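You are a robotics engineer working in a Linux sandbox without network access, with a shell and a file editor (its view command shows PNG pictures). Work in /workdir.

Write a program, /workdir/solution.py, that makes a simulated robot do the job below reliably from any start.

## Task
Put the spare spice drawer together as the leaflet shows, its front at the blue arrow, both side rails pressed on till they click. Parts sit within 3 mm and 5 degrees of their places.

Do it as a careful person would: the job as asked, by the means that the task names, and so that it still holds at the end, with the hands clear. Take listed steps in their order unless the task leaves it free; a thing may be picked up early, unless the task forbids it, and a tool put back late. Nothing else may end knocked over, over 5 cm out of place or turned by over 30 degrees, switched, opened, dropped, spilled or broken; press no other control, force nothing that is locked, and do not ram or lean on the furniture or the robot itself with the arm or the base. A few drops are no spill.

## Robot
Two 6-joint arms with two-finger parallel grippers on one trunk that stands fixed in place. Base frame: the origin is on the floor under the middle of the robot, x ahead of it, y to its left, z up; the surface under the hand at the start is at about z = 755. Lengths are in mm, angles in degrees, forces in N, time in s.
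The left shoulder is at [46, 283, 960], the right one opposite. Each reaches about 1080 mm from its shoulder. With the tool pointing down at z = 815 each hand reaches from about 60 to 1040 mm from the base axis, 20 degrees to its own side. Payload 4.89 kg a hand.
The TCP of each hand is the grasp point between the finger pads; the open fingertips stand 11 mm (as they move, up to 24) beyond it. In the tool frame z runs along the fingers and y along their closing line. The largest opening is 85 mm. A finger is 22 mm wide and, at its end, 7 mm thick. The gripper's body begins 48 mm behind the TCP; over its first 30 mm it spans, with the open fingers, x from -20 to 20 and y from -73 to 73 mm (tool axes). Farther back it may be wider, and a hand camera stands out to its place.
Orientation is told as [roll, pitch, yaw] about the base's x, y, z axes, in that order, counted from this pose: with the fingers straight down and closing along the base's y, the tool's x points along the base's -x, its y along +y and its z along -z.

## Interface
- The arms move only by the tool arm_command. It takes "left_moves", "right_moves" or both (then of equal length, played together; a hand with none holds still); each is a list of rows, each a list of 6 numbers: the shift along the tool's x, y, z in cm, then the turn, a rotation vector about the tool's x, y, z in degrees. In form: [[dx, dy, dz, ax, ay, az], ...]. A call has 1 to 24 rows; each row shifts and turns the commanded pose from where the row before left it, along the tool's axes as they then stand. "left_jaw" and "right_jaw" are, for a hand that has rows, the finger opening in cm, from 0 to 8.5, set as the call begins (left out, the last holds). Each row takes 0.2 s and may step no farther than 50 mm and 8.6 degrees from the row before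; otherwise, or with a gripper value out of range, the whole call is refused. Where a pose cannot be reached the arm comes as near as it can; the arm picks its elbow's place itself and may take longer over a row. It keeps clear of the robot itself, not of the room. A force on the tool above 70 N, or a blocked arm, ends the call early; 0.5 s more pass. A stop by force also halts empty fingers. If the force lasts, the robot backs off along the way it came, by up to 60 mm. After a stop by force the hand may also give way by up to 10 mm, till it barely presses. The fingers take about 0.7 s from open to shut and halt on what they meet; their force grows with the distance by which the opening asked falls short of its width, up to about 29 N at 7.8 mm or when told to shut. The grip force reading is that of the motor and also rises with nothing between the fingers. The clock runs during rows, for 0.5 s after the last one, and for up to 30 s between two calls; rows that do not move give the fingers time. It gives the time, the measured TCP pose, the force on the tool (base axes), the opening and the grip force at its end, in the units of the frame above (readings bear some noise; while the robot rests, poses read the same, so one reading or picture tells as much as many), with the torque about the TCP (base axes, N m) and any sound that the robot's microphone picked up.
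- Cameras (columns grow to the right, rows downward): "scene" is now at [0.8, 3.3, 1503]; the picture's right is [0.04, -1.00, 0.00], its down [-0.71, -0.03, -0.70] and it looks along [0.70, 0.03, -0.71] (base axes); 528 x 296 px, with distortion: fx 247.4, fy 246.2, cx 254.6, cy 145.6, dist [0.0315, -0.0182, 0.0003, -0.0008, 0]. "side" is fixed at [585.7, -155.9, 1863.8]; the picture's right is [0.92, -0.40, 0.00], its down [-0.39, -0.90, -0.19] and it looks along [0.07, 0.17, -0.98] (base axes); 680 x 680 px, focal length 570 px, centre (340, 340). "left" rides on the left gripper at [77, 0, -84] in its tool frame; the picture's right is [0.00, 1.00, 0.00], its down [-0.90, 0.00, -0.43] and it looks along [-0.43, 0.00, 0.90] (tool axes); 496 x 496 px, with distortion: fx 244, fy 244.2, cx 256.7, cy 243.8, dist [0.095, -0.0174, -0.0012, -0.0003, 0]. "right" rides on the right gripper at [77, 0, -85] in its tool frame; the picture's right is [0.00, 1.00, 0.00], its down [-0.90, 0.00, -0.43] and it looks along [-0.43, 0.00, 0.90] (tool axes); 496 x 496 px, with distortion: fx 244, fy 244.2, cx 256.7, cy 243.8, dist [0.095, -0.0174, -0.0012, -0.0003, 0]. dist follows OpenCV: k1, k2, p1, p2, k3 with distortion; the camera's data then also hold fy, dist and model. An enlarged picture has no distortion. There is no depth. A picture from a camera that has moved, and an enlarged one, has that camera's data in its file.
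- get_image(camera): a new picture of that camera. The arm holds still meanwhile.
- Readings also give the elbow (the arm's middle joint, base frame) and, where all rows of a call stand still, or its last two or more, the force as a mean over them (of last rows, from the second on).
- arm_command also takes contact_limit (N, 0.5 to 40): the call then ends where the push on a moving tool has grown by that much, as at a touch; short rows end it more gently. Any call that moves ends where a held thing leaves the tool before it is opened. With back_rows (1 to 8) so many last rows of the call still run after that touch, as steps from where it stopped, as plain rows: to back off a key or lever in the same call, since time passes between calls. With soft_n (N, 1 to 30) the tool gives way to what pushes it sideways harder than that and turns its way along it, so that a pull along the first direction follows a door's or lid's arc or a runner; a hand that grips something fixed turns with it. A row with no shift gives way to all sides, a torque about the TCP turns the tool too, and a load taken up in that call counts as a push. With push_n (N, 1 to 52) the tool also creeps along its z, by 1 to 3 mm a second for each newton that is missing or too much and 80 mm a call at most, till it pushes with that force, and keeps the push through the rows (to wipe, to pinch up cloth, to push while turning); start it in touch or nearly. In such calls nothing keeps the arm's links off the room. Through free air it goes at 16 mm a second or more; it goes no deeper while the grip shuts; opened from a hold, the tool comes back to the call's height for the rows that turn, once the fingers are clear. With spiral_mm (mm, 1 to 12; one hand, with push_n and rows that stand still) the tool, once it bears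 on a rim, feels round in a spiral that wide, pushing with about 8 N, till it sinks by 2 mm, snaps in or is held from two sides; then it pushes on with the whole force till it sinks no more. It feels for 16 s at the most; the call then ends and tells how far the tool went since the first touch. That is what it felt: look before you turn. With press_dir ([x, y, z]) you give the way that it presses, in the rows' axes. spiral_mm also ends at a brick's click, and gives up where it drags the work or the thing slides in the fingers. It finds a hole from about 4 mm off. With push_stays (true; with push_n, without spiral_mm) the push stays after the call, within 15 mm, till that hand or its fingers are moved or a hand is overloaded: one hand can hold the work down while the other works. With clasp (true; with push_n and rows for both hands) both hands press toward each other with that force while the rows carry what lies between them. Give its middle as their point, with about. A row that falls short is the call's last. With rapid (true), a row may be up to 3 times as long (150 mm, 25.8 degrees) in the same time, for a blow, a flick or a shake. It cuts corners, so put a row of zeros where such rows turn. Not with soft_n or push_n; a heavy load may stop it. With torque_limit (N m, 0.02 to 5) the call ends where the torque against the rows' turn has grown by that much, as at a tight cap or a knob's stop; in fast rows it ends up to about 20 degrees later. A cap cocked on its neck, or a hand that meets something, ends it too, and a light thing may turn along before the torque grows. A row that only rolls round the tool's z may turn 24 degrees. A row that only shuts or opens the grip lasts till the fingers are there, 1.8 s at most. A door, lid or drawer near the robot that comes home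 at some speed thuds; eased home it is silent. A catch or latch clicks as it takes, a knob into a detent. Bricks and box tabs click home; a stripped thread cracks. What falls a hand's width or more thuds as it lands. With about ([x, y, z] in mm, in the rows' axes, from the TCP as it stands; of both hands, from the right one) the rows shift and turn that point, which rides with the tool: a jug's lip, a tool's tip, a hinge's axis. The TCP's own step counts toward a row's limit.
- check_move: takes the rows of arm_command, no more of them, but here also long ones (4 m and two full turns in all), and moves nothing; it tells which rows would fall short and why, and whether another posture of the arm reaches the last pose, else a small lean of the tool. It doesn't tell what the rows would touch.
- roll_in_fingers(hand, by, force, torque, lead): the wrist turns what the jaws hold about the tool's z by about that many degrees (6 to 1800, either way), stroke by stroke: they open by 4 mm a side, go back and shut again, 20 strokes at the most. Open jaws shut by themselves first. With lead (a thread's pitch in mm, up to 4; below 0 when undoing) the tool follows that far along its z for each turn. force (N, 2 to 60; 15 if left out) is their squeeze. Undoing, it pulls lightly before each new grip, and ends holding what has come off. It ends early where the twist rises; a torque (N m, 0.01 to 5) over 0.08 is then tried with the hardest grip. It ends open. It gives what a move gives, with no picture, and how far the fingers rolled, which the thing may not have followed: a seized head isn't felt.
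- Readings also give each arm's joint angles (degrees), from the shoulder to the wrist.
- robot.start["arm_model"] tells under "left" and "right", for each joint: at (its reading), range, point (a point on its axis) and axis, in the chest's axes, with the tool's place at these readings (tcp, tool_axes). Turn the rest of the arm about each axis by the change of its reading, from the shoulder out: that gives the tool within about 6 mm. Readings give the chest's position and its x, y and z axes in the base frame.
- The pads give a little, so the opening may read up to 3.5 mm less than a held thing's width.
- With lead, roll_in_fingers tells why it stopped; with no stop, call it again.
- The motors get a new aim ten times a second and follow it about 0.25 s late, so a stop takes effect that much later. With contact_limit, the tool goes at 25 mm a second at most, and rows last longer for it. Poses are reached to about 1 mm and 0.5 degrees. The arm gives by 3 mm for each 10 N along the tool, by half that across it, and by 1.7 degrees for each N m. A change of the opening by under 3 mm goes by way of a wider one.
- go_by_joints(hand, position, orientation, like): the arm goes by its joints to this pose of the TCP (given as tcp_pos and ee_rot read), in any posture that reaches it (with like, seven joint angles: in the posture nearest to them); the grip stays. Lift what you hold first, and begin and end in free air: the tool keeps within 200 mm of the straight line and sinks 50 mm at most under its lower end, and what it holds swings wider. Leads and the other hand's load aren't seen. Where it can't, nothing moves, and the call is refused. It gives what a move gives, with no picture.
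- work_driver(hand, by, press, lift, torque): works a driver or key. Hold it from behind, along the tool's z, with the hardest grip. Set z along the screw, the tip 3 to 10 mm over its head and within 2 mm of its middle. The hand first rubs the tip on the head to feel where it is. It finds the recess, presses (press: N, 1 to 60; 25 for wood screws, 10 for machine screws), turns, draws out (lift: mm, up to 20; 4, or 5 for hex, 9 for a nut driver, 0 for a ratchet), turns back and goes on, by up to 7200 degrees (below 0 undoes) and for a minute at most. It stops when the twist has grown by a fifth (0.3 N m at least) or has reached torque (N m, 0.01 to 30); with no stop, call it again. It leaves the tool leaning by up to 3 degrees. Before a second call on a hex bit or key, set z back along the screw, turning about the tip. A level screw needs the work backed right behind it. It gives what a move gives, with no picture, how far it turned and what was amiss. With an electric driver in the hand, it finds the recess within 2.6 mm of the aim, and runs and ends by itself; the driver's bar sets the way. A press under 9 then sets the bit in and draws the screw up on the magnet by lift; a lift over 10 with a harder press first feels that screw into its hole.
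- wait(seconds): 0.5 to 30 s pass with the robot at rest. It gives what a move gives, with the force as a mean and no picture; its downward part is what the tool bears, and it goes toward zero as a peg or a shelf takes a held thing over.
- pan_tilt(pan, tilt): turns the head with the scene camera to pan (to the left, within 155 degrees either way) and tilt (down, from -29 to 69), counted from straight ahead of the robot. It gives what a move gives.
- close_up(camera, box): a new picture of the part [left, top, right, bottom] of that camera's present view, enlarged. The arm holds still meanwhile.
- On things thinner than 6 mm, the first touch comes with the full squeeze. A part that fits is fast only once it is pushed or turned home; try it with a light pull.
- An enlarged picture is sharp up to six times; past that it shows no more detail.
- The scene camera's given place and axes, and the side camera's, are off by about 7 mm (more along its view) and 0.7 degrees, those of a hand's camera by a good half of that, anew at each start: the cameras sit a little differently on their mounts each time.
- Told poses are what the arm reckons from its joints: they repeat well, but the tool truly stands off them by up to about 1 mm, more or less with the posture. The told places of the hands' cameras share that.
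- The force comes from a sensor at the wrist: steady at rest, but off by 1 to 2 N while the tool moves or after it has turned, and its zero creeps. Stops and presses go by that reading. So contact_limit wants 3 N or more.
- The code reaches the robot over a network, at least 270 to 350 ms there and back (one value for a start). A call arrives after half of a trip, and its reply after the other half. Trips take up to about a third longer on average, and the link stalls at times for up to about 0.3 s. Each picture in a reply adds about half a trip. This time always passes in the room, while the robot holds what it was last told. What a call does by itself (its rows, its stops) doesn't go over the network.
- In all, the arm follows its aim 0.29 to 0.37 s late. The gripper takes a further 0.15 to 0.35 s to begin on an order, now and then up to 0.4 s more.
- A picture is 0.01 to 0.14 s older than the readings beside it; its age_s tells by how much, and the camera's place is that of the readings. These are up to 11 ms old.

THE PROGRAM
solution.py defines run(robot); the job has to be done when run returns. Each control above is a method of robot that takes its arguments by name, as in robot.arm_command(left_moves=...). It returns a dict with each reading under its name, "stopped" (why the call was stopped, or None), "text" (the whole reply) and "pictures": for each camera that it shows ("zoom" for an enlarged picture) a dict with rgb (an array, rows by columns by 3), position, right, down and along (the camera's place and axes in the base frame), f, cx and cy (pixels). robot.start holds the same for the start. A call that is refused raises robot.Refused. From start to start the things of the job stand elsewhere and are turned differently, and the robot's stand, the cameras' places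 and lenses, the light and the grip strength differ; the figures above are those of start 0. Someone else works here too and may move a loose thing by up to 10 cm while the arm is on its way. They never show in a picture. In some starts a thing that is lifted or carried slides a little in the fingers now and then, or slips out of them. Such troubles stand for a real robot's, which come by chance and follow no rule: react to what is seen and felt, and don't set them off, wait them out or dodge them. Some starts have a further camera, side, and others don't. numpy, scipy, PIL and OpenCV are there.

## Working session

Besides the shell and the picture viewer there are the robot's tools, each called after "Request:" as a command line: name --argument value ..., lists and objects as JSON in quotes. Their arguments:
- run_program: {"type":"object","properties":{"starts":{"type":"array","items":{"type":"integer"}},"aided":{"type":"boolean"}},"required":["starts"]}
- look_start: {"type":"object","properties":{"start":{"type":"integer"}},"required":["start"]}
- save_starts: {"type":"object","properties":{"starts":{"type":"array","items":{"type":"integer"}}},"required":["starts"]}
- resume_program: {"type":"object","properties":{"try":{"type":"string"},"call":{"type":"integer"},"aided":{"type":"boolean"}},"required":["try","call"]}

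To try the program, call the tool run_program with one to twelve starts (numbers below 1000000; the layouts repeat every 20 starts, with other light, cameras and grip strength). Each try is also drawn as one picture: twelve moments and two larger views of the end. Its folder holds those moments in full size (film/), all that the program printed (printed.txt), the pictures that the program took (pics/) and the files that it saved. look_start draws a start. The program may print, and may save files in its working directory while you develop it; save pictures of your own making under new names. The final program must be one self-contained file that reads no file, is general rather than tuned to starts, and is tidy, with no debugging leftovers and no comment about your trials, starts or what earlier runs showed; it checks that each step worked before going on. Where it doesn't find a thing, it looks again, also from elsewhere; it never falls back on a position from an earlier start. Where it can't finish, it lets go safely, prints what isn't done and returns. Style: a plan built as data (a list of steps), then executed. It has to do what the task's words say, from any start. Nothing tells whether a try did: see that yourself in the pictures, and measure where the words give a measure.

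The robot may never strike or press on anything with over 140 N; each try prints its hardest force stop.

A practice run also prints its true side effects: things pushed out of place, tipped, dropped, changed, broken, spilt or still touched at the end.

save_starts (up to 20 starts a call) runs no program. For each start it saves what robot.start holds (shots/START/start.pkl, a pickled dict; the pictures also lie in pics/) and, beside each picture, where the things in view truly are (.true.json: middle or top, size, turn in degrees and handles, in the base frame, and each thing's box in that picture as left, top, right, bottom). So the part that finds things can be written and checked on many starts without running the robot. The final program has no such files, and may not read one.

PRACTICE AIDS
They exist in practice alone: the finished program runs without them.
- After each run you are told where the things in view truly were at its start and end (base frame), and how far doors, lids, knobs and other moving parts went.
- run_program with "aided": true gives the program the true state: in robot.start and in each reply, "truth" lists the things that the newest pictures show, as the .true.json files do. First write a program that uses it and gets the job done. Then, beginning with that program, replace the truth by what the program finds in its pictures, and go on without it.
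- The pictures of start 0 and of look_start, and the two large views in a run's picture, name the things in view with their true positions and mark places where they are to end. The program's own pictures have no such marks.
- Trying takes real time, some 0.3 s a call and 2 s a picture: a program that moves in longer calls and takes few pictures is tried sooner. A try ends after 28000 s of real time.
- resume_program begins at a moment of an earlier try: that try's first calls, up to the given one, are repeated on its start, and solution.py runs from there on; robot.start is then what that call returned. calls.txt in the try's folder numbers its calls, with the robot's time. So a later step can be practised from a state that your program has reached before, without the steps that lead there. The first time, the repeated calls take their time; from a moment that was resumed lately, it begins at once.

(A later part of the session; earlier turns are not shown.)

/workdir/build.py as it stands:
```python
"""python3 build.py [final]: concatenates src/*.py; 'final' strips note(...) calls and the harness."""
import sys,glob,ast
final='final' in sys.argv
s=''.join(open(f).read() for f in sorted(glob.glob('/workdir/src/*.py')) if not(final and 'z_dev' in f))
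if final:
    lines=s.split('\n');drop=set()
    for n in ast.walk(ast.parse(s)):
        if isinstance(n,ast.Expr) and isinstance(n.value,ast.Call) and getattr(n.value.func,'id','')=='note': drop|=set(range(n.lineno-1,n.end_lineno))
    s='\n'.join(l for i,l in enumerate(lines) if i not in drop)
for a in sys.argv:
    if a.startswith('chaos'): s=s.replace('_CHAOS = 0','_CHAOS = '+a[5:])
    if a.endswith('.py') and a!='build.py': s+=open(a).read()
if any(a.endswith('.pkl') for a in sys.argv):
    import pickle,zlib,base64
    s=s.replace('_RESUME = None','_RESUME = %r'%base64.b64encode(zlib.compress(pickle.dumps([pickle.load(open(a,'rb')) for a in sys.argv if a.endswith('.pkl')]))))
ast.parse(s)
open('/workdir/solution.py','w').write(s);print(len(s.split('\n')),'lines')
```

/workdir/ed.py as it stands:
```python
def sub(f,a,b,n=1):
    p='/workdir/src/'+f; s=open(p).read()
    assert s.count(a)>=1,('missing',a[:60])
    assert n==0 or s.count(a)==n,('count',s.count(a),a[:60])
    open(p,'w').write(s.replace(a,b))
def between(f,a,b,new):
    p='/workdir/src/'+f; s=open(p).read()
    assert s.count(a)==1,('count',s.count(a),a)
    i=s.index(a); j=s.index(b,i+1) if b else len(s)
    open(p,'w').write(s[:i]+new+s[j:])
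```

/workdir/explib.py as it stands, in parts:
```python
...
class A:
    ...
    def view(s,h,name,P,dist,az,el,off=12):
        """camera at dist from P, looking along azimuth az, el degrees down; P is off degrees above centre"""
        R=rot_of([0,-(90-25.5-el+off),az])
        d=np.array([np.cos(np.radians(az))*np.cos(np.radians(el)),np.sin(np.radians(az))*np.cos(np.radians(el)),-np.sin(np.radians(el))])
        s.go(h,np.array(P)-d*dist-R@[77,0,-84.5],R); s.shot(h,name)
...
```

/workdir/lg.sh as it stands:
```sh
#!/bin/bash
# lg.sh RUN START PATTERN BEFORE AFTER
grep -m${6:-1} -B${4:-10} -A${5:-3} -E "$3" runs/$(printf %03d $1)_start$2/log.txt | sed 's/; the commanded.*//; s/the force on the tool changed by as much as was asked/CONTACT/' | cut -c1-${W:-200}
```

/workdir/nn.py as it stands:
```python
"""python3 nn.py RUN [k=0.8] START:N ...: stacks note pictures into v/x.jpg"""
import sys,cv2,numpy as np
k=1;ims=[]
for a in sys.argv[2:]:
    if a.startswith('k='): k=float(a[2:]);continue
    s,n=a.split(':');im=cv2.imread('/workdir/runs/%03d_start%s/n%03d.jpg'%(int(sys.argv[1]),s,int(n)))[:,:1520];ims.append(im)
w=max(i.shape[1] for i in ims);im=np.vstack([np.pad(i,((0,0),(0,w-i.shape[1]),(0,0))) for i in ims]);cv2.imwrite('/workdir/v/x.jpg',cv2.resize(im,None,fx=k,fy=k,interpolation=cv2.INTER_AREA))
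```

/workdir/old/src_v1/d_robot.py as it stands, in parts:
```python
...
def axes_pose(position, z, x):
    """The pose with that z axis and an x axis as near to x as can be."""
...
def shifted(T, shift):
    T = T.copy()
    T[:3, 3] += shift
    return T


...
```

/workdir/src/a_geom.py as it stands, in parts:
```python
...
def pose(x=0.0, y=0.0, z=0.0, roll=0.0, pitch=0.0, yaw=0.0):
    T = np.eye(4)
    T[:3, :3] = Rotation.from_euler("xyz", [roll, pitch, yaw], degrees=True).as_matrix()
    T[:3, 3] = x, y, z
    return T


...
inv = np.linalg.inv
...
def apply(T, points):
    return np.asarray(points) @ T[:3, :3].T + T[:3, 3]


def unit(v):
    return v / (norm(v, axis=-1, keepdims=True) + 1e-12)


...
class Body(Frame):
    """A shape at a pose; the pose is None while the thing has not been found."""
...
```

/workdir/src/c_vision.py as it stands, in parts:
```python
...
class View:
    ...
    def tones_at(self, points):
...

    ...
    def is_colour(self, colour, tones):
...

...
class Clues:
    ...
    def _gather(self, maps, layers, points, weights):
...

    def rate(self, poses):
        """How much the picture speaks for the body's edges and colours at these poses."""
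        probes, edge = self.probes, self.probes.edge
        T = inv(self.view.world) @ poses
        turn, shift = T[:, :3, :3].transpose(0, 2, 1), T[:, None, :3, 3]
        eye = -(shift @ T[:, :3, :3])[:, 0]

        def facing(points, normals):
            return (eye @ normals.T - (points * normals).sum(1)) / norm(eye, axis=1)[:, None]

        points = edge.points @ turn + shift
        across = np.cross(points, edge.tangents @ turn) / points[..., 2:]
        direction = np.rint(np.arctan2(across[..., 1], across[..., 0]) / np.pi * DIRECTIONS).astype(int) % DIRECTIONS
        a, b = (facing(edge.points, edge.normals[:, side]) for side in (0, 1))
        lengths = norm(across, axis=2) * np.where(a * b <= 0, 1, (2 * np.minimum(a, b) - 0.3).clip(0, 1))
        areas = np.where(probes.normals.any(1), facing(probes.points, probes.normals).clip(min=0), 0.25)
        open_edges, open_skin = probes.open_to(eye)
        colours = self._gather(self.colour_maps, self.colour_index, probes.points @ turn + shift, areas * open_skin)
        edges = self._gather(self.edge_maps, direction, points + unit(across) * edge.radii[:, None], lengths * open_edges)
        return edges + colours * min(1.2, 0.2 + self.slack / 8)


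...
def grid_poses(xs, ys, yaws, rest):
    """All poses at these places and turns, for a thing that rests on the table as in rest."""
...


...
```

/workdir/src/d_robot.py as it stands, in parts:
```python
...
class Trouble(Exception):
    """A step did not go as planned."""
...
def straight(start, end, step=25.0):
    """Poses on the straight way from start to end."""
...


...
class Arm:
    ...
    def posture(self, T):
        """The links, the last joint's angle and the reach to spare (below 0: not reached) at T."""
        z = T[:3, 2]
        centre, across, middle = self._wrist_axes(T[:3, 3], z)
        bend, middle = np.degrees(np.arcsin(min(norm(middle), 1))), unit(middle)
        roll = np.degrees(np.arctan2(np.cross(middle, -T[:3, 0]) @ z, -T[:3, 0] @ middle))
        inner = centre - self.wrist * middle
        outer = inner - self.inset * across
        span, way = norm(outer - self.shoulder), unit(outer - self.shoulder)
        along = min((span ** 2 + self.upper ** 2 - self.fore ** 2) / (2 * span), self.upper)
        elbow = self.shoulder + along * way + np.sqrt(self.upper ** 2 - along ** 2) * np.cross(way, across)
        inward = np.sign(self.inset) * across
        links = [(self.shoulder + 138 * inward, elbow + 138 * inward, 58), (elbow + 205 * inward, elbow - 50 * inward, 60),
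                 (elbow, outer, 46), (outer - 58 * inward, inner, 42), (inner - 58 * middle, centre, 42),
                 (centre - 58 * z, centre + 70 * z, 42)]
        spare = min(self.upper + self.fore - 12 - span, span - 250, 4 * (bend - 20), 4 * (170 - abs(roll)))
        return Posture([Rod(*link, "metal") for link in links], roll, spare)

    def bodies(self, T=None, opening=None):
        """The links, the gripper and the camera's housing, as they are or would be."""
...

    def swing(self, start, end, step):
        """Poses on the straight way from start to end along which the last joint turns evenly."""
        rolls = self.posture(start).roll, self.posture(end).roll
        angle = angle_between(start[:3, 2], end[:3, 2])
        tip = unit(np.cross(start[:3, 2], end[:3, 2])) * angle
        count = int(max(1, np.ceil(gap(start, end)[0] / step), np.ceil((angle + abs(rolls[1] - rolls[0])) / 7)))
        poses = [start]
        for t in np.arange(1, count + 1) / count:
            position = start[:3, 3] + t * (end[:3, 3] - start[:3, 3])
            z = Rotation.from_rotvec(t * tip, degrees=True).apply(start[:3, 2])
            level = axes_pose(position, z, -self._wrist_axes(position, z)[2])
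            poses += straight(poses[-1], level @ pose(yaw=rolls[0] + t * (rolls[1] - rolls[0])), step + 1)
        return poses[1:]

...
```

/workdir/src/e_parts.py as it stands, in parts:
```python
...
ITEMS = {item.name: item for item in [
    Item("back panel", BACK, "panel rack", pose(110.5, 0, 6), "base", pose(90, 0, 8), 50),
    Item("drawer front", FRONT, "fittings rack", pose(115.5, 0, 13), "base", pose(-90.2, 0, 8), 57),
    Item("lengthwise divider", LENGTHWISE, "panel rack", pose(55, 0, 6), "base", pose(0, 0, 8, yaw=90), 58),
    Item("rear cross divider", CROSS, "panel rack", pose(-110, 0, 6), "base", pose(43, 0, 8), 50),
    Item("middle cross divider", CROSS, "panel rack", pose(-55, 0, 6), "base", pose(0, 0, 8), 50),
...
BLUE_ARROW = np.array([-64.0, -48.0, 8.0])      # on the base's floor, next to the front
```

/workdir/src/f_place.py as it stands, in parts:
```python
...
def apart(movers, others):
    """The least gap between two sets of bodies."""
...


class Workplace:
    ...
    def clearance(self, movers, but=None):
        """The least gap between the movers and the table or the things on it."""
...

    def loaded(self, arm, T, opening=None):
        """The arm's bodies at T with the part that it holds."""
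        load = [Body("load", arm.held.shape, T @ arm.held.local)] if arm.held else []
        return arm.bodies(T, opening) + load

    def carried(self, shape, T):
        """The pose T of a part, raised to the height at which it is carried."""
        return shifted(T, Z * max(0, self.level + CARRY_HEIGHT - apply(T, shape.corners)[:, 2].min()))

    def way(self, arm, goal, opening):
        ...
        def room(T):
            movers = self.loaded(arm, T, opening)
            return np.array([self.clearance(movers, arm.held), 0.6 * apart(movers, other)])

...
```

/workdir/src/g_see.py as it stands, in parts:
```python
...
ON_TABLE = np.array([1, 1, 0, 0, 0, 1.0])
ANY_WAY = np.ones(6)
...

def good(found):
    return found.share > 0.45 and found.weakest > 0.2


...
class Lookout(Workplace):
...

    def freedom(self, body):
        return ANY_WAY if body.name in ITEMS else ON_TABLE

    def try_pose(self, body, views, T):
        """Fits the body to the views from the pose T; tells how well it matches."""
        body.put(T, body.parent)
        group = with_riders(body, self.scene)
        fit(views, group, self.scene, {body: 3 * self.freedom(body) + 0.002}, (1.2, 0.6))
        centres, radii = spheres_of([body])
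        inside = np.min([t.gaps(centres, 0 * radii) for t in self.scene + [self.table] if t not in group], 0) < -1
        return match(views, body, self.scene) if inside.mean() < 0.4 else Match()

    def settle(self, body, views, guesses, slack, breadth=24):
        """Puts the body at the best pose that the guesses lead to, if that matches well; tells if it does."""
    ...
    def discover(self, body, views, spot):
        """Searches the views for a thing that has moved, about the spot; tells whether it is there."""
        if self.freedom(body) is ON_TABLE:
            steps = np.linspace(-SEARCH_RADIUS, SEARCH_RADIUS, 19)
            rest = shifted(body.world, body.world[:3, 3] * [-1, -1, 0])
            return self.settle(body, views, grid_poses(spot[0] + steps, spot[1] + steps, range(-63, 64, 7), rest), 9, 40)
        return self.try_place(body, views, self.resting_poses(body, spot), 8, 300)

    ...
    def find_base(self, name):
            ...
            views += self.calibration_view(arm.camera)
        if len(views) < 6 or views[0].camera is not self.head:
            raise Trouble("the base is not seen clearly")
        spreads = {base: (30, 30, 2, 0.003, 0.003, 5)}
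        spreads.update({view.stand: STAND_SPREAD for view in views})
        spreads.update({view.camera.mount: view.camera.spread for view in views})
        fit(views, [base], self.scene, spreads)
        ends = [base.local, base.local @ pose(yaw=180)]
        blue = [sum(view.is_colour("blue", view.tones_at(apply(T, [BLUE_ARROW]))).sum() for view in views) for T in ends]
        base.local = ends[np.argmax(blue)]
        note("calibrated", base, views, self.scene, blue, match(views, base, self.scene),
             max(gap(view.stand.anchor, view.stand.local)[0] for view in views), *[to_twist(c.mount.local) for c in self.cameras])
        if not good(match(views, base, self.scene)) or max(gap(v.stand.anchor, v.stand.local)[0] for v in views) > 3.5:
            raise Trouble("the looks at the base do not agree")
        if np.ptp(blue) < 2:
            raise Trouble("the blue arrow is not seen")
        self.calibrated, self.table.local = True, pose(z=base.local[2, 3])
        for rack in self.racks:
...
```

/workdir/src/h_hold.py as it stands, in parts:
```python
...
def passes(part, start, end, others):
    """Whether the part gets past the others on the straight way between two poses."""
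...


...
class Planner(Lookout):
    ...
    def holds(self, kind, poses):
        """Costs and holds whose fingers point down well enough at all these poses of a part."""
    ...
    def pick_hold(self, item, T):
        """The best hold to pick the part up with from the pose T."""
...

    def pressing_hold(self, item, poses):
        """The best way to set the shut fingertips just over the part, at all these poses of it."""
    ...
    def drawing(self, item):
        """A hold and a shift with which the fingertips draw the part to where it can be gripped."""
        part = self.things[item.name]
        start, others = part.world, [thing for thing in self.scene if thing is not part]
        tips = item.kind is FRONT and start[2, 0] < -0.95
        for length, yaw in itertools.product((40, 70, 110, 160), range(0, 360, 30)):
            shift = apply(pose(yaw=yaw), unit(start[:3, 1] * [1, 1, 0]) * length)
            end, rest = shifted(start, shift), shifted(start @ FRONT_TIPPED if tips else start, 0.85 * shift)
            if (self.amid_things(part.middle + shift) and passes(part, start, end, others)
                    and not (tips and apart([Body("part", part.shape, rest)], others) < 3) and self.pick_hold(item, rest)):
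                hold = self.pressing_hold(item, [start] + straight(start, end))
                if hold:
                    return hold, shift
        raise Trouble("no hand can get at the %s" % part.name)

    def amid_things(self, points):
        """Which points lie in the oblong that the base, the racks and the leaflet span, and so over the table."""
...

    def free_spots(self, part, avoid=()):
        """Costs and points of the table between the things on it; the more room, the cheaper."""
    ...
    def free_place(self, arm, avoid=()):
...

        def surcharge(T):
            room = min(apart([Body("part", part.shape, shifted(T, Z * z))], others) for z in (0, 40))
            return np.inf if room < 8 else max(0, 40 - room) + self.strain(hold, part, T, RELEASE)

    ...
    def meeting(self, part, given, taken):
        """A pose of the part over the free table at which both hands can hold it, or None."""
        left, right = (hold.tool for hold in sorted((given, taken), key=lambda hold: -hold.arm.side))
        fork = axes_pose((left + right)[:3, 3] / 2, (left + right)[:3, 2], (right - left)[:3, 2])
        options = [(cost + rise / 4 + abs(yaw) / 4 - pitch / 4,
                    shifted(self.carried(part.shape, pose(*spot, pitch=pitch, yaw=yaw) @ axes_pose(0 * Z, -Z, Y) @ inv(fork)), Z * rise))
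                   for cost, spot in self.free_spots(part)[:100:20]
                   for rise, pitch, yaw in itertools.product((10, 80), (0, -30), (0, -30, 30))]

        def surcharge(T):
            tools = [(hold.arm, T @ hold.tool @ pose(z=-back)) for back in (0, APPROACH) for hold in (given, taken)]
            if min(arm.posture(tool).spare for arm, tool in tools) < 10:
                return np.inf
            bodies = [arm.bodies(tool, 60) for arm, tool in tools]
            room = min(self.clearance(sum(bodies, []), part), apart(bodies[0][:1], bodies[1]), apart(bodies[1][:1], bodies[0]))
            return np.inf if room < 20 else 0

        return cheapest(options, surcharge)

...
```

```bash
cd /workdir; cat > e.py <<'EOF'
from ed import *
sub('c_vision.py','''        edges = self._gather(self.edge_maps, direction, points + unit(across) * edge.radii[:, None], lengths * open_edges)
''','''        rims = points + unit(across) * edge.radii[:, None]
        edges = self._gather(self.edge_maps, direction, rims, lengths * open_edges)
''')
between('d_robot.py','        links = [(self.shoulder','        spare = min(','''        links = [(self.shoulder + 138 * inward, elbow + 138 * inward, 58),
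                 (elbow + 205 * inward, elbow - 50 * inward, 60),
                 (elbow, outer, 46),
                 (outer - 58 * inward, inner, 42),
                 (inner - 58 * middle, centre, 42),
                 (centre - 58 * z, centre + 70 * z, 42)]
''')
sub('g_see.py','''            return self.settle(body, views, grid_poses(spot[0] + steps, spot[1] + steps, range(-63, 64, 7), rest), 9, 40)
''','''            guesses = grid_poses(spot[0] + steps, spot[1] + steps, range(-63, 64, 7), rest)
            return self.settle(body, views, guesses, 9, 40)
''')
sub('g_see.py','''        blue = [sum(view.is_colour("blue", view.tones_at(apply(T, [BLUE_ARROW]))).sum() for view in views) for T in ends]
''','''        arrows = np.array([apply(T, BLUE_ARROW) for T in ends])
        blue = np.sum([view.is_colour("blue", view.tones_at(arrows)) for view in views], 0)
''')
f='h_hold.py'
between(f,'            if (self.amid_things(part.middle + shift)','        raise Trouble("no hand can get at','''            if not (self.amid_things(part.middle + shift) and passes(part, start, end, others)):
                continue
            if tips and apart([Body("part", part.shape, rest)], others) < 3:
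                continue
            hold = self.pick_hold(item, rest) and self.pressing_hold(item, [start] + straight(start, end))
            if hold:
                return hold, shift
''')
between(f,'        options = [(cost + rise / 4','\n        def surcharge(T):\n            tools','''        upright = axes_pose(0 * Z, -Z, Y) @ inv(fork)
        options = [(cost + rise / 4 + abs(yaw) / 4 - pitch / 4,
                    shifted(self.carried(part.shape, pose(*spot, pitch=pitch, yaw=yaw) @ upright), Z * rise))
                   for cost, spot in self.free_spots(part)[:100:20]
                   for rise, pitch, yaw in itertools.product((10, 80), (0, -30), (0, -30, 30))]
''')
sub(f,'''            room = min(self.clearance(sum(bodies, []), part), apart(bodies[0][:1], bodies[1]), apart(bodies[1][:1], bodies[0]))
            return np.inf if room < 20 else 0
''','''            between_arms = min(apart(bodies[0][:1], bodies[1]), apart(bodies[1][:1], bodies[0]))
            return np.inf if min(between_arms, self.clearance(sum(bodies, []), part)) < 20 else 0
''')
between('f_place.py','    def loaded(','    def carried','')
sub('f_place.py','self.loaded(arm, ','arm.loaded(',0)
sub('d_robot.py','    def swing(','''    def loaded(self, T, opening):
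        """The arm's bodies at T with the part that it holds."""
        return self.bodies(T, opening) + ([Body("load", self.held.shape, T @ self.held.local)] if self.held else [])

    def swing(''')
between('g_see.py','    def freedom(','    def try_pose','')
sub('g_see.py','self.freedom(','freedom_of(',0)
sub('g_see.py','def good(found):','''def freedom_of(body):
    return ANY_WAY if body.name in ITEMS else ON_TABLE


def good(found):''')
EOF
python3 e.py; python3 build.py final; python3 lint.py; python3 fake.py 3 | cut -c1-200; python3 pt.py rp/013_start20/state142.pkl | tail -1; python3 build.py; cp -r src old/src_020
```

```text
2005 lines
unused local let_go self
unused local withdraw name
3 11s c137 r1339 ba:L | dr:R | le:L | re:L y22 | mi:L y22 | fr:L y-22 | le:R | ri:R | ba:R | la:R
   32s DRAWl[-107.   24.    0.] | le:R y-72 l48 t-89 | RELAY(89)
2145 lines
```

Request:
run_program --starts '[100,101,102,103,104,105,106,107,108,109,110,111]'

```text
start 100: the program ran to its end; ended at 692 s after 322 calls; force stops 0; side effects: none; picture: runs/020_start100/film.png
truly, at the start (base frame, mm): drawer base middle [709.0, 33.0, 784.0], turned -99.0 degrees; back panel middle [805.0, 331.0, 790.0], turned -93.0 degrees; drawer front middle [789.0, -348.0, 806.0], turned -99.0 degrees; lengthwise divider middle [753.0, 334.0, 784.0], turned -93.0 degrees; cross divider middle [698.0, 337.0, 784.0], turned -93.0 degrees; cross divider middle [643.0, 340.0, 784.0], turned -93.0 degrees; cross divider middle [588.0, 344.0, 784.0], turned -93.0 degrees; bar handle middle [699.0, -334.0, 793.0], turned -99.0 degrees; label clip middle [961.0, -261.0, 766.0], turned -55.0 degrees; side rail middle [572.0, -314.0, 780.0], turned -9.0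 degrees; side rail middle [621.0, -322.0, 780.0], turned -9.0 degrees; fittings rack middle [685.0, -332.0, 778.0], turned -99.0 degrees; panel rack middle [698.0, 337.0, 762.0], turned -93.0 degrees
truly, at the end (base frame, mm): drawer base middle [709.0, 33.0, 784.0], turned -99.0 degrees; back panel middle [796.0, 19.0, 792.0], turned -99.0 degrees; drawer front middle [611.0, 48.0, 801.0], turned -99.0 degrees; lengthwise divider middle [709.0, 33.0, 786.0], turned -9.0 degrees; cross divider middle [666.0, 40.0, 786.0], turned -99.0 degrees; cross divider middle [710.0, 33.0, 786.0], turned -99.0 degrees; cross divider middle [752.0, 26.0, 786.0], turned -99.0 degrees; bar handle middle [585.0, 52.0, 827.0], turned -99.0 degrees; label clip middle [601.0, 50.0, 836.0], turned 81.0 degrees; side rail middle [725.0, 136.0, 822.0], turned -99.0 degrees; side rail middle [693.0, -70.0, 822.0], turned 81.0 degrees; fittings rack middle [685.0, -332.0, 778.0], turned -99.0 degrees; panel rack middle [698.0, 337.0, 762.0], turned -93.0 degrees
The drawer is put together.

start 101: the program ran to its end; ended at 302 s after 102 calls; force stops 0; side effects: none; picture: runs/020_start101/film.png
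truly, at the start (base frame, mm): drawer base middle [683.0, -29.0, 784.0], turned -94.0 degrees; back panel middle [754.0, 205.0, 790.0], turned -112.0 degrees; drawer front middle [802.0, -419.0, 806.0], turned -102.0 degrees; lengthwise divider middle [706.0, 225.0, 784.0], turned -112.0 degrees; cross divider middle [655.0, 246.0, 784.0], turned -112.0 degrees; cross divider middle [604.0, 267.0, 784.0], turned -112.0 degrees; cross divider middle [553.0, 288.0, 784.0], turned -112.0 degrees; bar handle middle [713.0, -400.0, 793.0], turned -102.0 degrees; label clip middle [624.0, -191.0, 766.0], turned 167.0 degrees; side rail middle [586.0, -373.0, 780.0], turned -12.0 degrees; side rail middle [635.0, -384.0, 780.0], turned -12.0 degrees; fittings rack middle [699.0, -397.0, 778.0], turned -102.0 degrees; panel rack middle [655.0, 246.0, 762.0], turned -112.0 degrees
truly, at the end (base frame, mm): drawer base middle [683.0, -29.0, 784.0], turned -94.0 degrees; back panel middle [733.0, 208.0, 775.0], turned -113.0 degrees; drawer front middle [802.0, -419.0, 806.0], turned -102.0 degrees; lengthwise divider middle [702.0, 227.0, 784.0], turned -112.0 degrees; cross divider middle [655.0, 246.0, 784.0], turned -112.0 degrees; cross divider middle [604.0, 267.0, 784.0], turned -112.0 degrees; cross divider middle [553.0, 288.0, 784.0], turned -112.0 degrees; bar handle middle [713.0, -400.0, 793.0], turned -102.0 degrees; label clip middle [624.0, -191.0, 766.0], turned 167.0 degrees; side rail middle [586.0, -373.0, 780.0], turned -12.0 degrees; side rail middle [635.0, -384.0, 780.0], turned -12.0 degrees; fittings rack middle [699.0, -397.0, 778.0], turned -102.0 degrees
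While trying to fit the back panel: the part has left the left hand
While trying to fit the back panel: the fingers did not close on the back panel as they should
While trying to fit the back panel: the fingers did not close on the back panel as they should
While trying to fit the back panel: the fingers did not close on the back panel as they should
Not done: fit the back panel; fit the drawer front; fit the lengthwise divider; fit the rear cross divider; fit the middle cross divider; fit the front cross divider; fit the left side rail; fit the right side rail; fit the bar handle; fit the label clip; look the drawer over

start 102: the program ran to its end; ended at 818 s after 364 calls; force stops 0; side effects: none; picture: runs/020_start102/film.png
truly, at the start (base frame, mm): drawer base middle [701.0, 0.0, 784.0], turned -86.0 degrees; back panel middle [754.0, 287.0, 790.0], turned -97.0 degrees; drawer front middle [872.0, -294.0, 806.0], turned -73.0 degrees; lengthwise divider middle [702.0, 293.0, 784.0], turned -97.0 degrees; cross divider middle [648.0, 300.0, 784.0], turned -97.0 degrees; cross divider middle [593.0, 307.0, 784.0], turned -97.0 degrees; cross divider middle [539.0, 314.0, 784.0], turned -97.0 degrees; bar handle middle [785.0, -320.0, 793.0], turned -73.0 degrees; label clip middle [548.0, 117.0, 766.0], turned 112.0 degrees; side rail middle [661.0, -357.0, 780.0], turned 17.0 degrees; side rail middle [709.0, -343.0, 780.0], turned 17.0 degrees; panel rack middle [648.0, 300.0, 762.0], turned -97.0 degrees; fittings rack middle [771.0, -324.0, 778.0], turned -73.0 degrees
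truly, at the end (base frame, mm): drawer base middle [701.0, 0.0, 784.0], turned -86.0 degrees; back panel middle [789.0, 5.0, 792.0], turned -86.0 degrees; drawer front middle [602.0, -6.0, 801.0], turned -86.0 degrees; lengthwise divider middle [701.0, 0.0, 786.0], turned 4.0 degrees; cross divider middle [658.0, -3.0, 786.0], turned 94.0 degrees; cross divider middle [701.0, 0.0, 786.0], turned 94.0 degrees; cross divider middle [744.0, 3.0, 786.0], turned 93.0 degrees; bar handle middle [576.0, -8.0, 827.0], turned -86.0 degrees; label clip middle [592.0, -7.0, 836.0], turned -87.0 degrees; side rail middle [695.0, 104.0, 822.0], turned 94.0 degrees; side rail middle [708.0, -104.0, 822.0], turned 94.0 degrees; panel rack middle [650.0, 300.0, 762.0], turned -97.0 degrees
While trying to fit the middle cross divider: the part has left the left hand
The drawer is put together.

start 103: the program ran to its end; ended at 690 s after 315 calls; force stops 0; side effects: none; picture: runs/020_start103/film.png
truly, at the start (base frame, mm): drawer base middle [571.0, 22.0, 784.0], turned -83.0 degrees; back panel middle [659.0, 364.0, 790.0], turned -96.0 degrees; drawer front middle [767.0, -227.0, 806.0], turned -68.0 degrees; lengthwise divider middle [607.0, 369.0, 784.0], turned -96.0 degrees; cross divider middle [552.0, 375.0, 784.0], turned -96.0 degrees; cross divider middle [497.0, 380.0, 784.0], turned -96.0 degrees; cross divider middle [443.0, 386.0, 784.0], turned -96.0 degrees; bar handle middle [683.0, -261.0, 793.0], turned -68.0 degrees; label clip middle [777.0, -25.0, 766.0], turned -173.0 degrees; side rail middle [563.0, -309.0, 780.0], turned 22.0 degrees; side rail middle [609.0, -290.0, 780.0], turned 22.0 degrees; fittings rack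 middle [670.0, -266.0, 778.0], turned -68.0 degrees; panel rack middle [552.0, 375.0, 762.0], turned -96.0 degrees; leaflet middle [819.0, 273.0, 888.0], turned -89.0 degrees
truly, at the end (base frame, mm): drawer base middle [571.0, 22.0, 784.0], turned -83.0 degrees; back panel middle [658.0, 33.0, 792.0], turned -83.0 degrees; drawer front middle [472.0, 10.0, 801.0], turned -83.0 degrees; lengthwise divider middle [571.0, 22.0, 786.0], turned -173.0 degrees; cross divider middle [528.0, 17.0, 786.0], turned 97.0 degrees; cross divider middle [571.0, 22.0, 786.0], turned -83.0 degrees; cross divider middle [613.0, 28.0, 786.0], turned -83.0 degrees; bar handle middle [446.0, 6.0, 827.0], turned -83.0 degrees; label clip middle [462.0, 9.0, 836.0], turned -83.0 degrees; side rail middle [558.0, 125.0, 822.0], turned 97.0 degrees; side rail middle [584.0, -81.0, 822.0], turned 97.0 degrees; panel rack middle [553.0, 375.0, 762.0], turned -96.0 degrees; fittings rack middle [669.0, -266.0, 778.0], turned -68.0 degrees
The drawer is put together.

start 104: the program ran to its end; ended at 694 s after 328 calls; force stops 0; side effects: none; picture: runs/020_start104/film.png
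truly, at the start (base frame, mm): drawer base middle [719.0, -9.0, 784.0], turned -72.0 degrees; back panel middle [797.0, 279.0, 790.0], turned -88.0 degrees; drawer front middle [801.0, -337.0, 806.0], turned -84.0 degrees; lengthwise divider middle [744.0, 277.0, 784.0], turned -88.0 degrees; cross divider middle [689.0, 275.0, 784.0], turned -88.0 degrees; cross divider middle [634.0, 273.0, 784.0], turned -88.0 degrees; cross divider middle [579.0, 270.0, 784.0], turned -88.0 degrees; bar handle middle [711.0, -347.0, 793.0], turned -84.0 degrees; label clip middle [600.0, -204.0, 766.0], turned 39.0 degrees; side rail middle [582.0, -362.0, 780.0], turned 6.0 degrees; side rail middle [632.0, -371.0, 789.0], turned -8.0 degrees; panel rack middle [689.0, 275.0, 762.0], turned -88.0 degrees; leaflet middle [964.0, 193.0, 888.0], turned -91.0 degrees; fittings rack middle [697.0, -349.0, 778.0], turned -84.0 degrees
truly, at the end (base frame, mm): drawer base middle [718.0, -9.0, 784.0], turned -72.0 degrees; back panel middle [802.0, 18.0, 792.0], turned -72.0 degrees; drawer front middle [624.0, -40.0, 801.0], turned -72.0 degrees; lengthwise divider middle [718.0, -9.0, 786.0], turned 18.0 degrees; cross divider middle [677.0, -22.0, 786.0], turned -72.0 degrees; cross divider middle [718.0, -10.0, 786.0], turned -72.0 degrees; cross divider middle [759.0, 4.0, 786.0], turned -72.0 degrees; bar handle middle [599.0, -48.0, 827.0], turned -72.0 degrees; label clip middle [614.0, -43.0, 836.0], turned 108.0 degrees; side rail middle [686.0, 90.0, 822.0], turned 108.0 degrees; side rail middle [750.0, -108.0, 822.0], turned 108.0 degrees; fittings rack middle [697.0, -349.0, 778.0], turned -84.0 degrees
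The drawer is put together.

start 105: the program ran to its end; ended at 821 s after 346 calls; force stops 0; side effects: none; picture: runs/020_start105/film.png
truly, at the start (base frame, mm): drawer base middle [712.0, 112.0, 784.0], turned -164.0 degrees; back panel middle [845.0, 380.0, 790.0], turned -113.0 degrees; drawer front middle [888.0, -171.0, 806.0], turned -64.0 degrees; lengthwise divider middle [797.0, 401.0, 784.0], turned -113.0 degrees; cross divider middle [746.0, 422.0, 784.0], turned -113.0 degrees; cross divider middle [696.0, 444.0, 784.0], turned -113.0 degrees; cross divider middle [646.0, 466.0, 784.0], turned -113.0 degrees; bar handle middle [806.0, -211.0, 793.0], turned -64.0 degrees; label clip middle [898.0, 54.0, 766.0], turned -113.0 degrees; side rail middle [690.0, -268.0, 780.0], turned 26.0 degrees; side rail middle [735.0, -246.0, 780.0], turned 26.0 degrees; fittings rack middle [794.0, -217.0, 778.0], turned -64.0 degrees
truly, at the end (base frame, mm): drawer base middle [712.0, 112.0, 784.0], turned -164.0 degrees; back panel middle [735.0, 27.0, 792.0], turned -164.0 degrees; drawer front middle [684.0, 207.0, 801.0], turned -164.0 degrees; lengthwise divider middle [712.0, 112.0, 786.0], turned -74.0 degrees; cross divider middle [700.0, 153.0, 786.0], turned -164.0 degrees; cross divider middle [712.0, 112.0, 786.0], turned -164.0 degrees; cross divider middle [723.0, 70.0, 786.0], turned -164.0 degrees; bar handle middle [677.0, 233.0, 827.0], turned -164.0 degrees; label clip middle [682.0, 218.0, 836.0], turned -164.0 degrees; side rail middle [812.0, 140.0, 822.0], turned 15.0 degrees; side rail middle [612.0, 84.0, 822.0], turned -164.0 degrees; panel rack middle [747.0, 422.0, 762.0], turned -113.0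 degrees
The drawer is put together.

start 106: the program ran to its end; ended at 757 s after 335 calls; force stops 0; side effects: none; picture: runs/020_start106/film.png
truly, at the start (base frame, mm): drawer base middle [794.0, 45.0, 784.0], turned -87.0 degrees; back panel middle [836.0, 385.0, 790.0], turned -93.0 degrees; drawer front middle [881.0, -358.0, 806.0], turned -118.0 degrees; lengthwise divider middle [784.0, 387.0, 784.0], turned -93.0 degrees; cross divider middle [729.0, 390.0, 784.0], turned -93.0 degrees; cross divider middle [674.0, 392.0, 784.0], turned -93.0 degrees; cross divider middle [619.0, 395.0, 784.0], turned -93.0 degrees; bar handle middle [800.0, -316.0, 793.0], turned -118.0 degrees; label clip middle [648.0, 82.0, 766.0], turned 115.0 degrees; side rail middle [686.0, -256.0, 780.0], turned -28.0 degrees; side rail middle [730.0, -279.0, 780.0], turned -28.0 degrees; panel rack middle [729.0, 390.0, 762.0], turned -93.0 degrees; fittings rack middle [788.0, -309.0, 778.0], turned -118.0 degrees; leaflet middle [1025.0, 303.0, 888.0], turned -91.0 degrees
truly, at the end (base frame, mm): drawer base middle [794.0, 45.0, 784.0], turned -87.0 degrees; back panel middle [881.0, 50.0, 792.0], turned -87.0 degrees; drawer front middle [695.0, 39.0, 801.0], turned -87.0 degrees; lengthwise divider middle [794.0, 45.0, 786.0], turned 3.0 degrees; cross divider middle [750.0, 43.0, 786.0], turned -87.0 degrees; cross divider middle [793.0, 45.0, 786.0], turned -87.0 degrees; cross divider middle [836.0, 48.0, 786.0], turned 93.0 degrees; bar handle middle [668.0, 38.0, 827.0], turned -87.0 degrees; label clip middle [684.0, 39.0, 836.0], turned -87.0 degrees; side rail middle [788.0, 149.0, 822.0], turned -87.0 degrees; side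 rail middle [799.0, -59.0, 822.0], turned -87.0 degrees; panel rack middle [729.0, 390.0, 762.0], turned -93.0 degrees
The drawer is put together.

start 107: the program ran to its end; ended at 651 s after 316 calls; force stops 0; side effects: none; picture: runs/020_start107/film.png
truly, at the start (base frame, mm): drawer base middle [682.0, -9.0, 784.0], turned -175.0 degrees; back panel middle [758.0, 365.0, 790.0], turned -106.0 degrees; drawer front middle [846.0, -320.0, 806.0], turned -105.0 degrees; lengthwise divider middle [708.0, 379.0, 784.0], turned -106.0 degrees; cross divider middle [655.0, 394.0, 784.0], turned -106.0 degrees; cross divider middle [602.0, 409.0, 784.0], turned -106.0 degrees; cross divider middle [549.0, 424.0, 784.0], turned -106.0 degrees; bar handle middle [758.0, -296.0, 793.0], turned -105.0 degrees; label clip middle [518.0, -64.0, 766.0], turned 135.0 degrees; side rail middle [634.0, -262.0, 780.0], turned -15.0 degrees; side rail middle [682.0, -275.0, 780.0], turned -15.0 degrees; fittings rack middle [745.0, -292.0, 778.0], turned -105.0 degrees; panel rack middle [655.0, 394.0, 762.0], turned -106.0 degrees; leaflet middle [922.0, 256.0, 888.0], turned -91.0 degrees
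truly, at the end (base frame, mm): drawer base middle [682.0, -9.0, 784.0], turned -175.0 degrees; back panel middle [688.0, -96.0, 792.0], turned -176.0 degrees; drawer front middle [674.0, 90.0, 801.0], turned -175.0 degrees; lengthwise divider middle [682.0, -9.0, 786.0], turned 95.0 degrees; cross divider middle [678.0, 33.0, 786.0], turned -175.0 degrees; cross divider middle [682.0, -9.0, 786.0], turned -175.0 degrees; cross divider middle [685.0, -52.0, 786.0], turned -175.0 degrees; bar handle middle [673.0, 116.0, 827.0], turned -175.0 degrees; label clip middle [673.0, 101.0, 836.0], turned -175.0 degrees; side rail middle [786.0, -1.0, 822.0], turned 5.0 degrees; side rail middle [578.0, -17.0, 822.0], turned 4.0 degrees; panel rack middle [655.0, 394.0, 762.0], turned -106.0 degrees
The drawer is put together.

start 108: the program ran to its end; ended at 773 s after 337 calls; force stops 0; side effects: none; picture: runs/020_start108/film.png
truly, at the start (base frame, mm): drawer base middle [747.0, 59.0, 784.0], turned -177.0 degrees; back panel middle [838.0, 343.0, 790.0], turned -94.0 degrees; drawer front middle [921.0, -283.0, 806.0], turned -81.0 degrees; lengthwise divider middle [786.0, 347.0, 784.0], turned -94.0 degrees; cross divider middle [731.0, 350.0, 784.0], turned -94.0 degrees; cross divider middle [676.0, 353.0, 784.0], turned -94.0 degrees; cross divider middle [621.0, 357.0, 784.0], turned -94.0 degrees; bar handle middle [831.0, -297.0, 793.0], turned -81.0 degrees; label clip middle [973.0, -50.0, 766.0], turned 60.0 degrees; side rail middle [704.0, -316.0, 780.0], turned 9.0 degrees; side rail middle [753.0, -309.0, 780.0], turned 9.0 degrees; panel rack middle [731.0, 350.0, 762.0], turned -94.0 degrees; fittings rack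 middle [817.0, -299.0, 778.0], turned -81.0 degrees
truly, at the end (base frame, mm): drawer base middle [747.0, 59.0, 784.0], turned -177.0 degrees; back panel middle [751.0, -29.0, 792.0], turned -177.0 degrees; drawer front middle [741.0, 158.0, 801.0], turned -177.0 degrees; lengthwise divider middle [746.0, 59.0, 786.0], turned -87.0 degrees; cross divider middle [744.0, 102.0, 786.0], turned -177.0 degrees; cross divider middle [747.0, 59.0, 786.0], turned -177.0 degrees; cross divider middle [749.0, 16.0, 786.0], turned -177.0 degrees; bar handle middle [739.0, 184.0, 827.0], turned -177.0 degrees; label clip middle [740.0, 169.0, 836.0], turned 3.0 degrees; side rail middle [850.0, 65.0, 822.0], turned -177.0 degrees; side rail middle [643.0, 53.0, 822.0], turned -177.0 degrees; panel rack middle [731.0, 350.0, 762.0], turned -94.0 degrees
The drawer is put together.

start 109: the program ran to its end; ended at 888 s after 357 calls; force stops 0; side effects: none; picture: runs/020_start109/film.png
truly, at the start (base frame, mm): drawer base middle [722.0, 10.0, 784.0], turned 96.0 degrees; back panel middle [802.0, 306.0, 790.0], turned -109.0 degrees; drawer front middle [815.0, -310.0, 806.0], turned -93.0 degrees; lengthwise divider middle [753.0, 322.0, 784.0], turned -109.0 degrees; cross divider middle [700.0, 340.0, 784.0], turned -109.0 degrees; cross divider middle [648.0, 358.0, 784.0], turned -109.0 degrees; cross divider middle [596.0, 375.0, 784.0], turned -109.0 degrees; bar handle middle [724.0, -306.0, 793.0], turned -93.0 degrees; label clip middle [582.0, -167.0, 766.0], turned 172.0 degrees; side rail middle [596.0, -299.0, 780.0], turned -3.0 degrees; side rail middle [664.0, -317.0, 787.0], turned -13.0 degrees; fittings rack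 middle [710.0, -305.0, 778.0], turned -93.0 degrees; panel rack middle [700.0, 340.0, 762.0], turned -109.0 degrees
truly, at the end (base frame, mm): drawer base middle [722.0, 10.0, 784.0], turned 96.0 degrees; back panel middle [635.0, 0.0, 792.0], turned 96.0 degrees; drawer front middle [820.0, 22.0, 801.0], turned 96.0 degrees; lengthwise divider middle [722.0, 10.0, 786.0], turned -174.0 degrees; cross divider middle [765.0, 15.0, 786.0], turned 96.0 degrees; cross divider middle [722.0, 10.0, 786.0], turned 97.0 degrees; cross divider middle [679.0, 5.0, 786.0], turned 96.0 degrees; bar handle middle [847.0, 25.0, 827.0], turned 96.0 degrees; label clip middle [831.0, 23.0, 836.0], turned -83.0 degrees; side rail middle [734.0, -93.0, 822.0], turned 97.0 degrees; side rail middle [710.0, 113.0, 822.0], turned -84.0 degrees; panel rack middle [700.0, 340.0, 762.0], turned -109.0 degrees; fittings rack middle [712.0, -305.0, 778.0], turned -93.0 degrees
The drawer is put together.

start 110: the program ran to its end; ended at 1340 s after 487 calls; force stops 0; side effects: none; picture: runs/020_start110/film.png
truly, at the start (base frame, mm): drawer base middle [635.0, 52.0, 784.0], turned -96.0 degrees; back panel middle [806.0, 347.0, 790.0], turned -78.0 degrees; drawer front middle [800.0, -182.0, 806.0], turned -86.0 degrees; lengthwise divider middle [755.0, 337.0, 784.0], turned -78.0 degrees; cross divider middle [701.0, 325.0, 784.0], turned -78.0 degrees; cross divider middle [647.0, 314.0, 784.0], turned -78.0 degrees; cross divider middle [593.0, 303.0, 784.0], turned -78.0 degrees; bar handle middle [710.0, -188.0, 793.0], turned -86.0 degrees; label clip middle [916.0, -70.0, 766.0], turned 58.0 degrees; side rail middle [581.0, -196.0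, 780.0], turned 4.0 degrees; side rail middle [631.0, -193.0, 780.0], turned 4.0 degrees; fittings rack middle [696.0, -189.0, 778.0], turned -86.0 degrees; panel rack middle [701.0, 325.0, 762.0], turned -78.0 degrees
truly, at the end (base frame, mm): drawer base middle [635.0, 52.0, 784.0], turned -96.0 degrees; back panel middle [722.0, 43.0, 792.0], turned -96.0 degrees; drawer front middle [536.0, 62.0, 801.0], turned -96.0 degrees; lengthwise divider middle [635.0, 52.0, 786.0], turned -6.0 degrees; cross divider middle [593.0, 57.0, 786.0], turned -96.0 degrees; cross divider middle [635.0, 52.0, 786.0], turned -96.0 degrees; cross divider middle [678.0, 47.0, 786.0], turned -96.0 degrees; bar handle middle [510.0, 65.0, 827.0], turned -96.0 degrees; label clip middle [526.0, 64.0, 836.0], turned 84.0 degrees; side rail middle [646.0, 156.0, 822.0], turned 84.0 degrees; side rail middle [624.0, -51.0, 822.0], turned -96.0 degrees; panel rack middle [701.0, 325.0, 762.0], turned -78.0 degrees
While trying to fit the left side rail: the part has left the right hand
While trying to fit the left side rail: the left side rail is held down by other things
While trying to fit the left side rail: the left side rail is not seen in the fingers
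While trying to fit the left side rail: the left side rail is not seen in the fingers
While trying to fit the left side rail: the left arm fell short
While trying to fit the right side rail: the right side rail does not lie as it seemed to
The drawer is put together.

start 111: the program ran to its end; ended at 685 s after 328 calls; force stops 0; side effects: none; picture: runs/020_start111/film.png
truly, at the start (base frame, mm): drawer base middle [642.0, 89.0, 784.0], turned 8.0 degrees; back panel middle [761.0, 398.0, 790.0], turned -88.0 degrees; drawer front middle [836.0, -247.0, 806.0], turned -115.0 degrees; lengthwise divider middle [709.0, 396.0, 784.0], turned -88.0 degrees; cross divider middle [654.0, 394.0, 784.0], turned -88.0 degrees; cross divider middle [599.0, 393.0, 784.0], turned -88.0 degrees; cross divider middle [544.0, 391.0, 784.0], turned -88.0 degrees; bar handle middle [754.0, -208.0, 793.0], turned -115.0 degrees; label clip middle [843.0, 9.0, 766.0], turned -41.0 degrees; side rail middle [637.0, -153.0, 780.0], turned -25.0 degrees; side rail middle [682.0, -175.0, 780.0], turned -25.0 degrees; panel rack middle [654.0, 394.0, 762.0], turned -88.0 degrees; leaflet middle [919.0, 295.0, 888.0], turned -93.0 degrees; fittings rack middle [741.0, -202.0, 778.0], turned -115.0 degrees
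truly, at the end (base frame, mm): drawer base middle [642.0, 89.0, 784.0], turned 8.0 degrees; back panel middle [629.0, 175.0, 792.0], turned 8.0 degrees; drawer front middle [656.0, -9.0, 801.0], turned 8.0 degrees; lengthwise divider middle [641.0, 89.0, 786.0], turned 98.0 degrees; cross divider middle [647.0, 46.0, 786.0], turned 8.0 degrees; cross divider middle [642.0, 89.0, 786.0], turned 8.0 degrees; cross divider middle [636.0, 131.0, 786.0], turned 8.0 degrees; bar handle middle [659.0, -35.0, 827.0], turned 8.0 degrees; label clip middle [658.0, -20.0, 836.0], turned 8.0 degrees; side rail middle [539.0, 74.0, 822.0], turned 8.0 degrees; side rail middle [745.0, 104.0, 822.0], turned -172.0 degrees; panel rack middle [654.0, 394.0, 762.0], turned -88.0 degrees
The drawer is put together.
```

```bash
cd /workdir; W=190 ./lg.sh 20 101 "has left" 5 45 1; grep -h " leaflet " runs/020_start*/log.txt | grep -v table | cut -c1-100
```

```text
#27 197s settle back panel [109.58 0.02 6.60 0.03 0.06 -0.04] True M(0.84 0.65)
  c35 t97 L n3 {'jaw': 3.1} [755.3, 205.2, 852.2] [0.0, -0.2, -112.6] F [0.9, -1.4, -0.2] w 31.30
  c36 t100 L n12 {'contact_limit': 8} [755.3, 205.1, 812.5] [0.0, -0.2, -112.6] F [0.8, -0.3, -0.1] w 31.30
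  c37 t103 L n4 {'jaw': 0.0} [755.1, 205.2, 812.6] [0.0, -0.2, -112.5] F [0.1, 0.5, -0.1] w 12.90
  c38 t106 L n13  [755.2, 205.4, 908.8] [0.1, -0.2, -112.6] F [0.0, 0.1, 0.2] w 0.00 stopped in row 13 (left hand): the held thing left the tool
PRINT While trying to fit the back panel: the part has left the left hand
  c39 t112 L n24 {'jaw': 8.5} [449.6, 519.2, 1059.3] [0.2, 0.0, 0.0] F [0.1, 1.7, -0.3] w 85.10
#28 228s settle base [683.28 -29.70 755.45 0.00 0.00 -4.24] True M(0.61 0.24) M(0.61 0.24) M(0.61 0.24) M(0.45 0.24)
  c44 t120 L n11 {'jaw': 8.5} [716.4, 230.5, 1014.9] [0.1, -13.1, -35.0] F [0.0, 1.1, 0.0] w 85.10
  c46 t125 R n17 {'jaw': 8.5} [664.6, 77.9, 960.0] [0.1, -43.0, 54.9] F [-2.5, 0.0, 1.7] w 85.10
#29 252s settle back panel [758.69 205.57 764.48 2.90 -1.11 -23.03] False M(0.13 0.07) M(0.14 0.06) M(0.14 0.07) M(0.14 0.04)
#30 294s settle back panel [707.91 224.79 778.76 150.31 -89.83 7.23] True M(0.12 0.08) M(0.80 0.56) M(0.79 0.56) M(0.79 0.56) M(0.52 0.25) M(0.53 0.20) M(0.48 0.20) M(0.47 0.21) M(0.40 0.04)
#31 294s doubt 0.00
#32 320s settle back panel [761.50 202.59 778.53 -28.74 -89.77 6.28] True M(0.81 0.65)
#33 320s doubt 0.00
#34 327s hold back panel left 18 [18.89 -111.01 29.00 -84.22 -37.50 37.50]
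  c51 t168 L n19 {'jaw': 7.6} [791.4, 350.3, 838.4] [0.4, 41.9, 67.7] F [-2.5, 3.8, 0.9] w 76.40
#35 340s settle back panel [708.31 225.64 777.60 10.56 -89.51 147.15] True M(0.73 0.52)
#36 340s doubt -0.00
  c55 t171 L n3 {'jaw': 7.6} [788.0, 342.4, 827.1] [0.1, 42.3, 67.5] F [-2.0, 3.8, 0.4] w 76.40
  c56 t175 L n12 {'contact_limit': 8} [777.8, 317.5, 797.2] [0.1, 42.3, 67.5] F [-0.2, 0.3, 0.1] w 76.40
  c57 t177 L n4 {'jaw': 0.0} [777.9, 317.6, 797.4] [0.1, 42.3, 67.5] F [-0.1, 0.4, 0.2] w 0.00
  c58 t180 L n4 {'jaw': 7.6} [777.9, 317.7, 797.4] [0.1, 42.3, 67.5] F [-0.1, 0.3, 0.0] w 76.40
PRINT While trying to fit the back panel: the fingers did not close on the back panel as they should
  c59 t182 L n4  [790.4, 349.1, 834.6] [0.1, 42.3, 67.5] F [-0.8, -0.4, -0.2] w 76.40
  c60 t184 L n6  [790.1, 349.0, 915.8] [-0.1, 42.2, 67.5] F [-0.2, 0.2, -0.5] w 76.40
  c61 t189 L n20 {'jaw': 8.5} [450.1, 518.9, 1059.8] [-0.1, -0.1, 0.1] F [2.0, -2.1, -0.2] w 85.10
  c62 t194 R n17 {'jaw': 8.5} [450.6, -519.7, 1059.7] [0.1, -0.2, 0.0] F [-0.2, 0.1, -1.0] w 85.10
#37 370s settle base [683.44 -28.52 755.45 0.00 0.00 -4.15] True M(0.59 0.23) M(0.59 0.23) M(0.59 0.23)
  c67 t202 L n16 {'jaw': 8.5} [698.7, 313.3, 994.5] [0.2, -28.0, -70.3] F [1.6, -3.4, -0.2] w 85.10
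  c69 t208 R n18 {'jaw': 8.5} [698.2, 117.0, 993.1] [0.0, -28.0, 69.8] F [-1.9, 0.6, 0.1] w 85.10
#38 386s settle back panel [706.75 222.94 778.70 41.12 -89.81 116.11] True M(0.57 0.30) M(0.78 0.61) M(0.78 0.61) M(0.78 0.61)
#39 386s doubt -0.00
#40 392s hold back panel left 18 [18.89 -111.01 29.00 -84.22 -37.50 37.50]
  c71 t222 L n24 {'jaw': 7.6} [790.3, 348.6, 838.5] [-0.2, 41.9, 67.2] F [-0.2, 0.0, 0.6] w 76.40
#41 411s settle back panel [707.41 224.29 777.45 22.56 -89.38 134.68] True M(0.69 0.46) M(0.69 0.46) M(0.69 0.46) M(0.70 0.46)
#42 411s doubt -0.00
  c75 t227 L n3 {'jaw': 7.6} [787.6, 340.9, 826.6] [0.4, 42.0, 67.6] F [0.0, 0.0, 0.2] w 76.40
  c76 t230 L n12 {'contact_limit': 8} [777.7, 316.3, 797.8] [0.4, 42.0, 67.6] F [-0.6, 0.3, 0.0] w 76.40
  c77 t233 L n4 {'jaw': 0.0} [777.8, 316.4, 797.8] [0.4, 42.0, 67.6] F [-0.6, -0.1, 0.2] w 0.00
  c78 t236 L n4 {'jaw': 7.6} [777.8, 316.4, 797.8] [0.4, 42.0, 67.6] F [-1.0, -0.1, -0.1] w 75.90
PRINT While trying to fit the back panel: the fingers did not close on the back panel as they should
  c79 t238 L n4  [790.4, 347.3, 834.6] [0.4, 42.0, 67.6] F [-0.5, -0.4, -0.8] w 75.90
  c80 t240 L n6  [790.4, 347.6, 915.7] [0.4, 42.0, 67.6] F [0.0, -0.5, -0.3] w 75.90
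  c81 t245 L n20 {'jaw': 8.5} [450.0, 521.5, 1059.7] [-0.3, -0.2, -0.1] F [2.0, -2.6, -0.6] w 84.90
  c82 t250 R n18 {'jaw': 8.5} [450.6, -520.1, 1059.7] [0.0, 0.1, -0.1] F [0.3, 0.3, -0.9] w 85.10
#43 444s settle base [683.03 -28.81 755.45 0.00 0.00 -4.22] True M(0.57 0.20) M(0.57 0.20) M(0.57 0.20) M(0.37 0.17)
  c87 t258 L n12 {'jaw': 8.5} [770.3, 211.8, 1015.9] [-0.1, 7.0, 0.0] F [1.1, -1.5, -0.8] w 84.90
  c89 t263 R n16 {'jaw': 8.5} [677.5, 62.3, 1108.3] [0.2, -23.0, 69.9] F [-2.3, 0.5, -0.1] w 85.10
#44 457s settle back panel [707.04 222.12 777.94 -96.06 -89.95 -107.04] True M(0.75 0.56)
#45 457s doubt -0.00
#13 114s leaflet leaflet [875.08 225.09 759.34 -0.00 30.00 -1.14] M(0.69 0.42)
#13 101s leaflet leaflet [831.99 169.86 760.45 -0.00 30.00 -0.26] M(0.69 0.43)
#13 91s leaflet leaflet [830.20 199.32 759.95 -0.00 30.00 -0.60] M(0.63 0.44)
#13 106s leaflet leaflet [726.17 272.37 759.90 -0.00 30.00 0.56] M(0.55 0.34)
#13 103s leaflet leaflet [869.05 193.20 759.03 -0.00 30.00 -0.81] M(0.66 0.41)
#13 102s leaflet leaflet [924.82 330.24 759.88 -0.00 30.00 1.20] M(0.74 0.41)
#13 81s leaflet leaflet [930.20 303.86 761.01 -0.00 30.00 -1.61] M(0.74 0.42)
#13 103s leaflet leaflet [826.12 256.08 760.57 -0.00 30.00 -0.77] M(0.70 0.43)
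#13 86s leaflet leaflet [920.11 253.95 760.10 -0.00 30.00 1.49] M(0.63 0.41)
#13 115s leaflet leaflet [875.61 185.47 759.19 -0.00 30.00 0.55] M(0.70 0.43)
#13 93s leaflet leaflet [876.22 234.06 760.09 -0.00 30.00 2.14] M(0.73 0.41)
#13 112s leaflet leaflet [824.17 301.20 760.18 -0.00 30.00 -3.09] M(0.63 0.44)
```

```bash
cd /workdir; python3 nn.py 20 k=1 101:30 101:35 101:43
```

```text
(no output)
```

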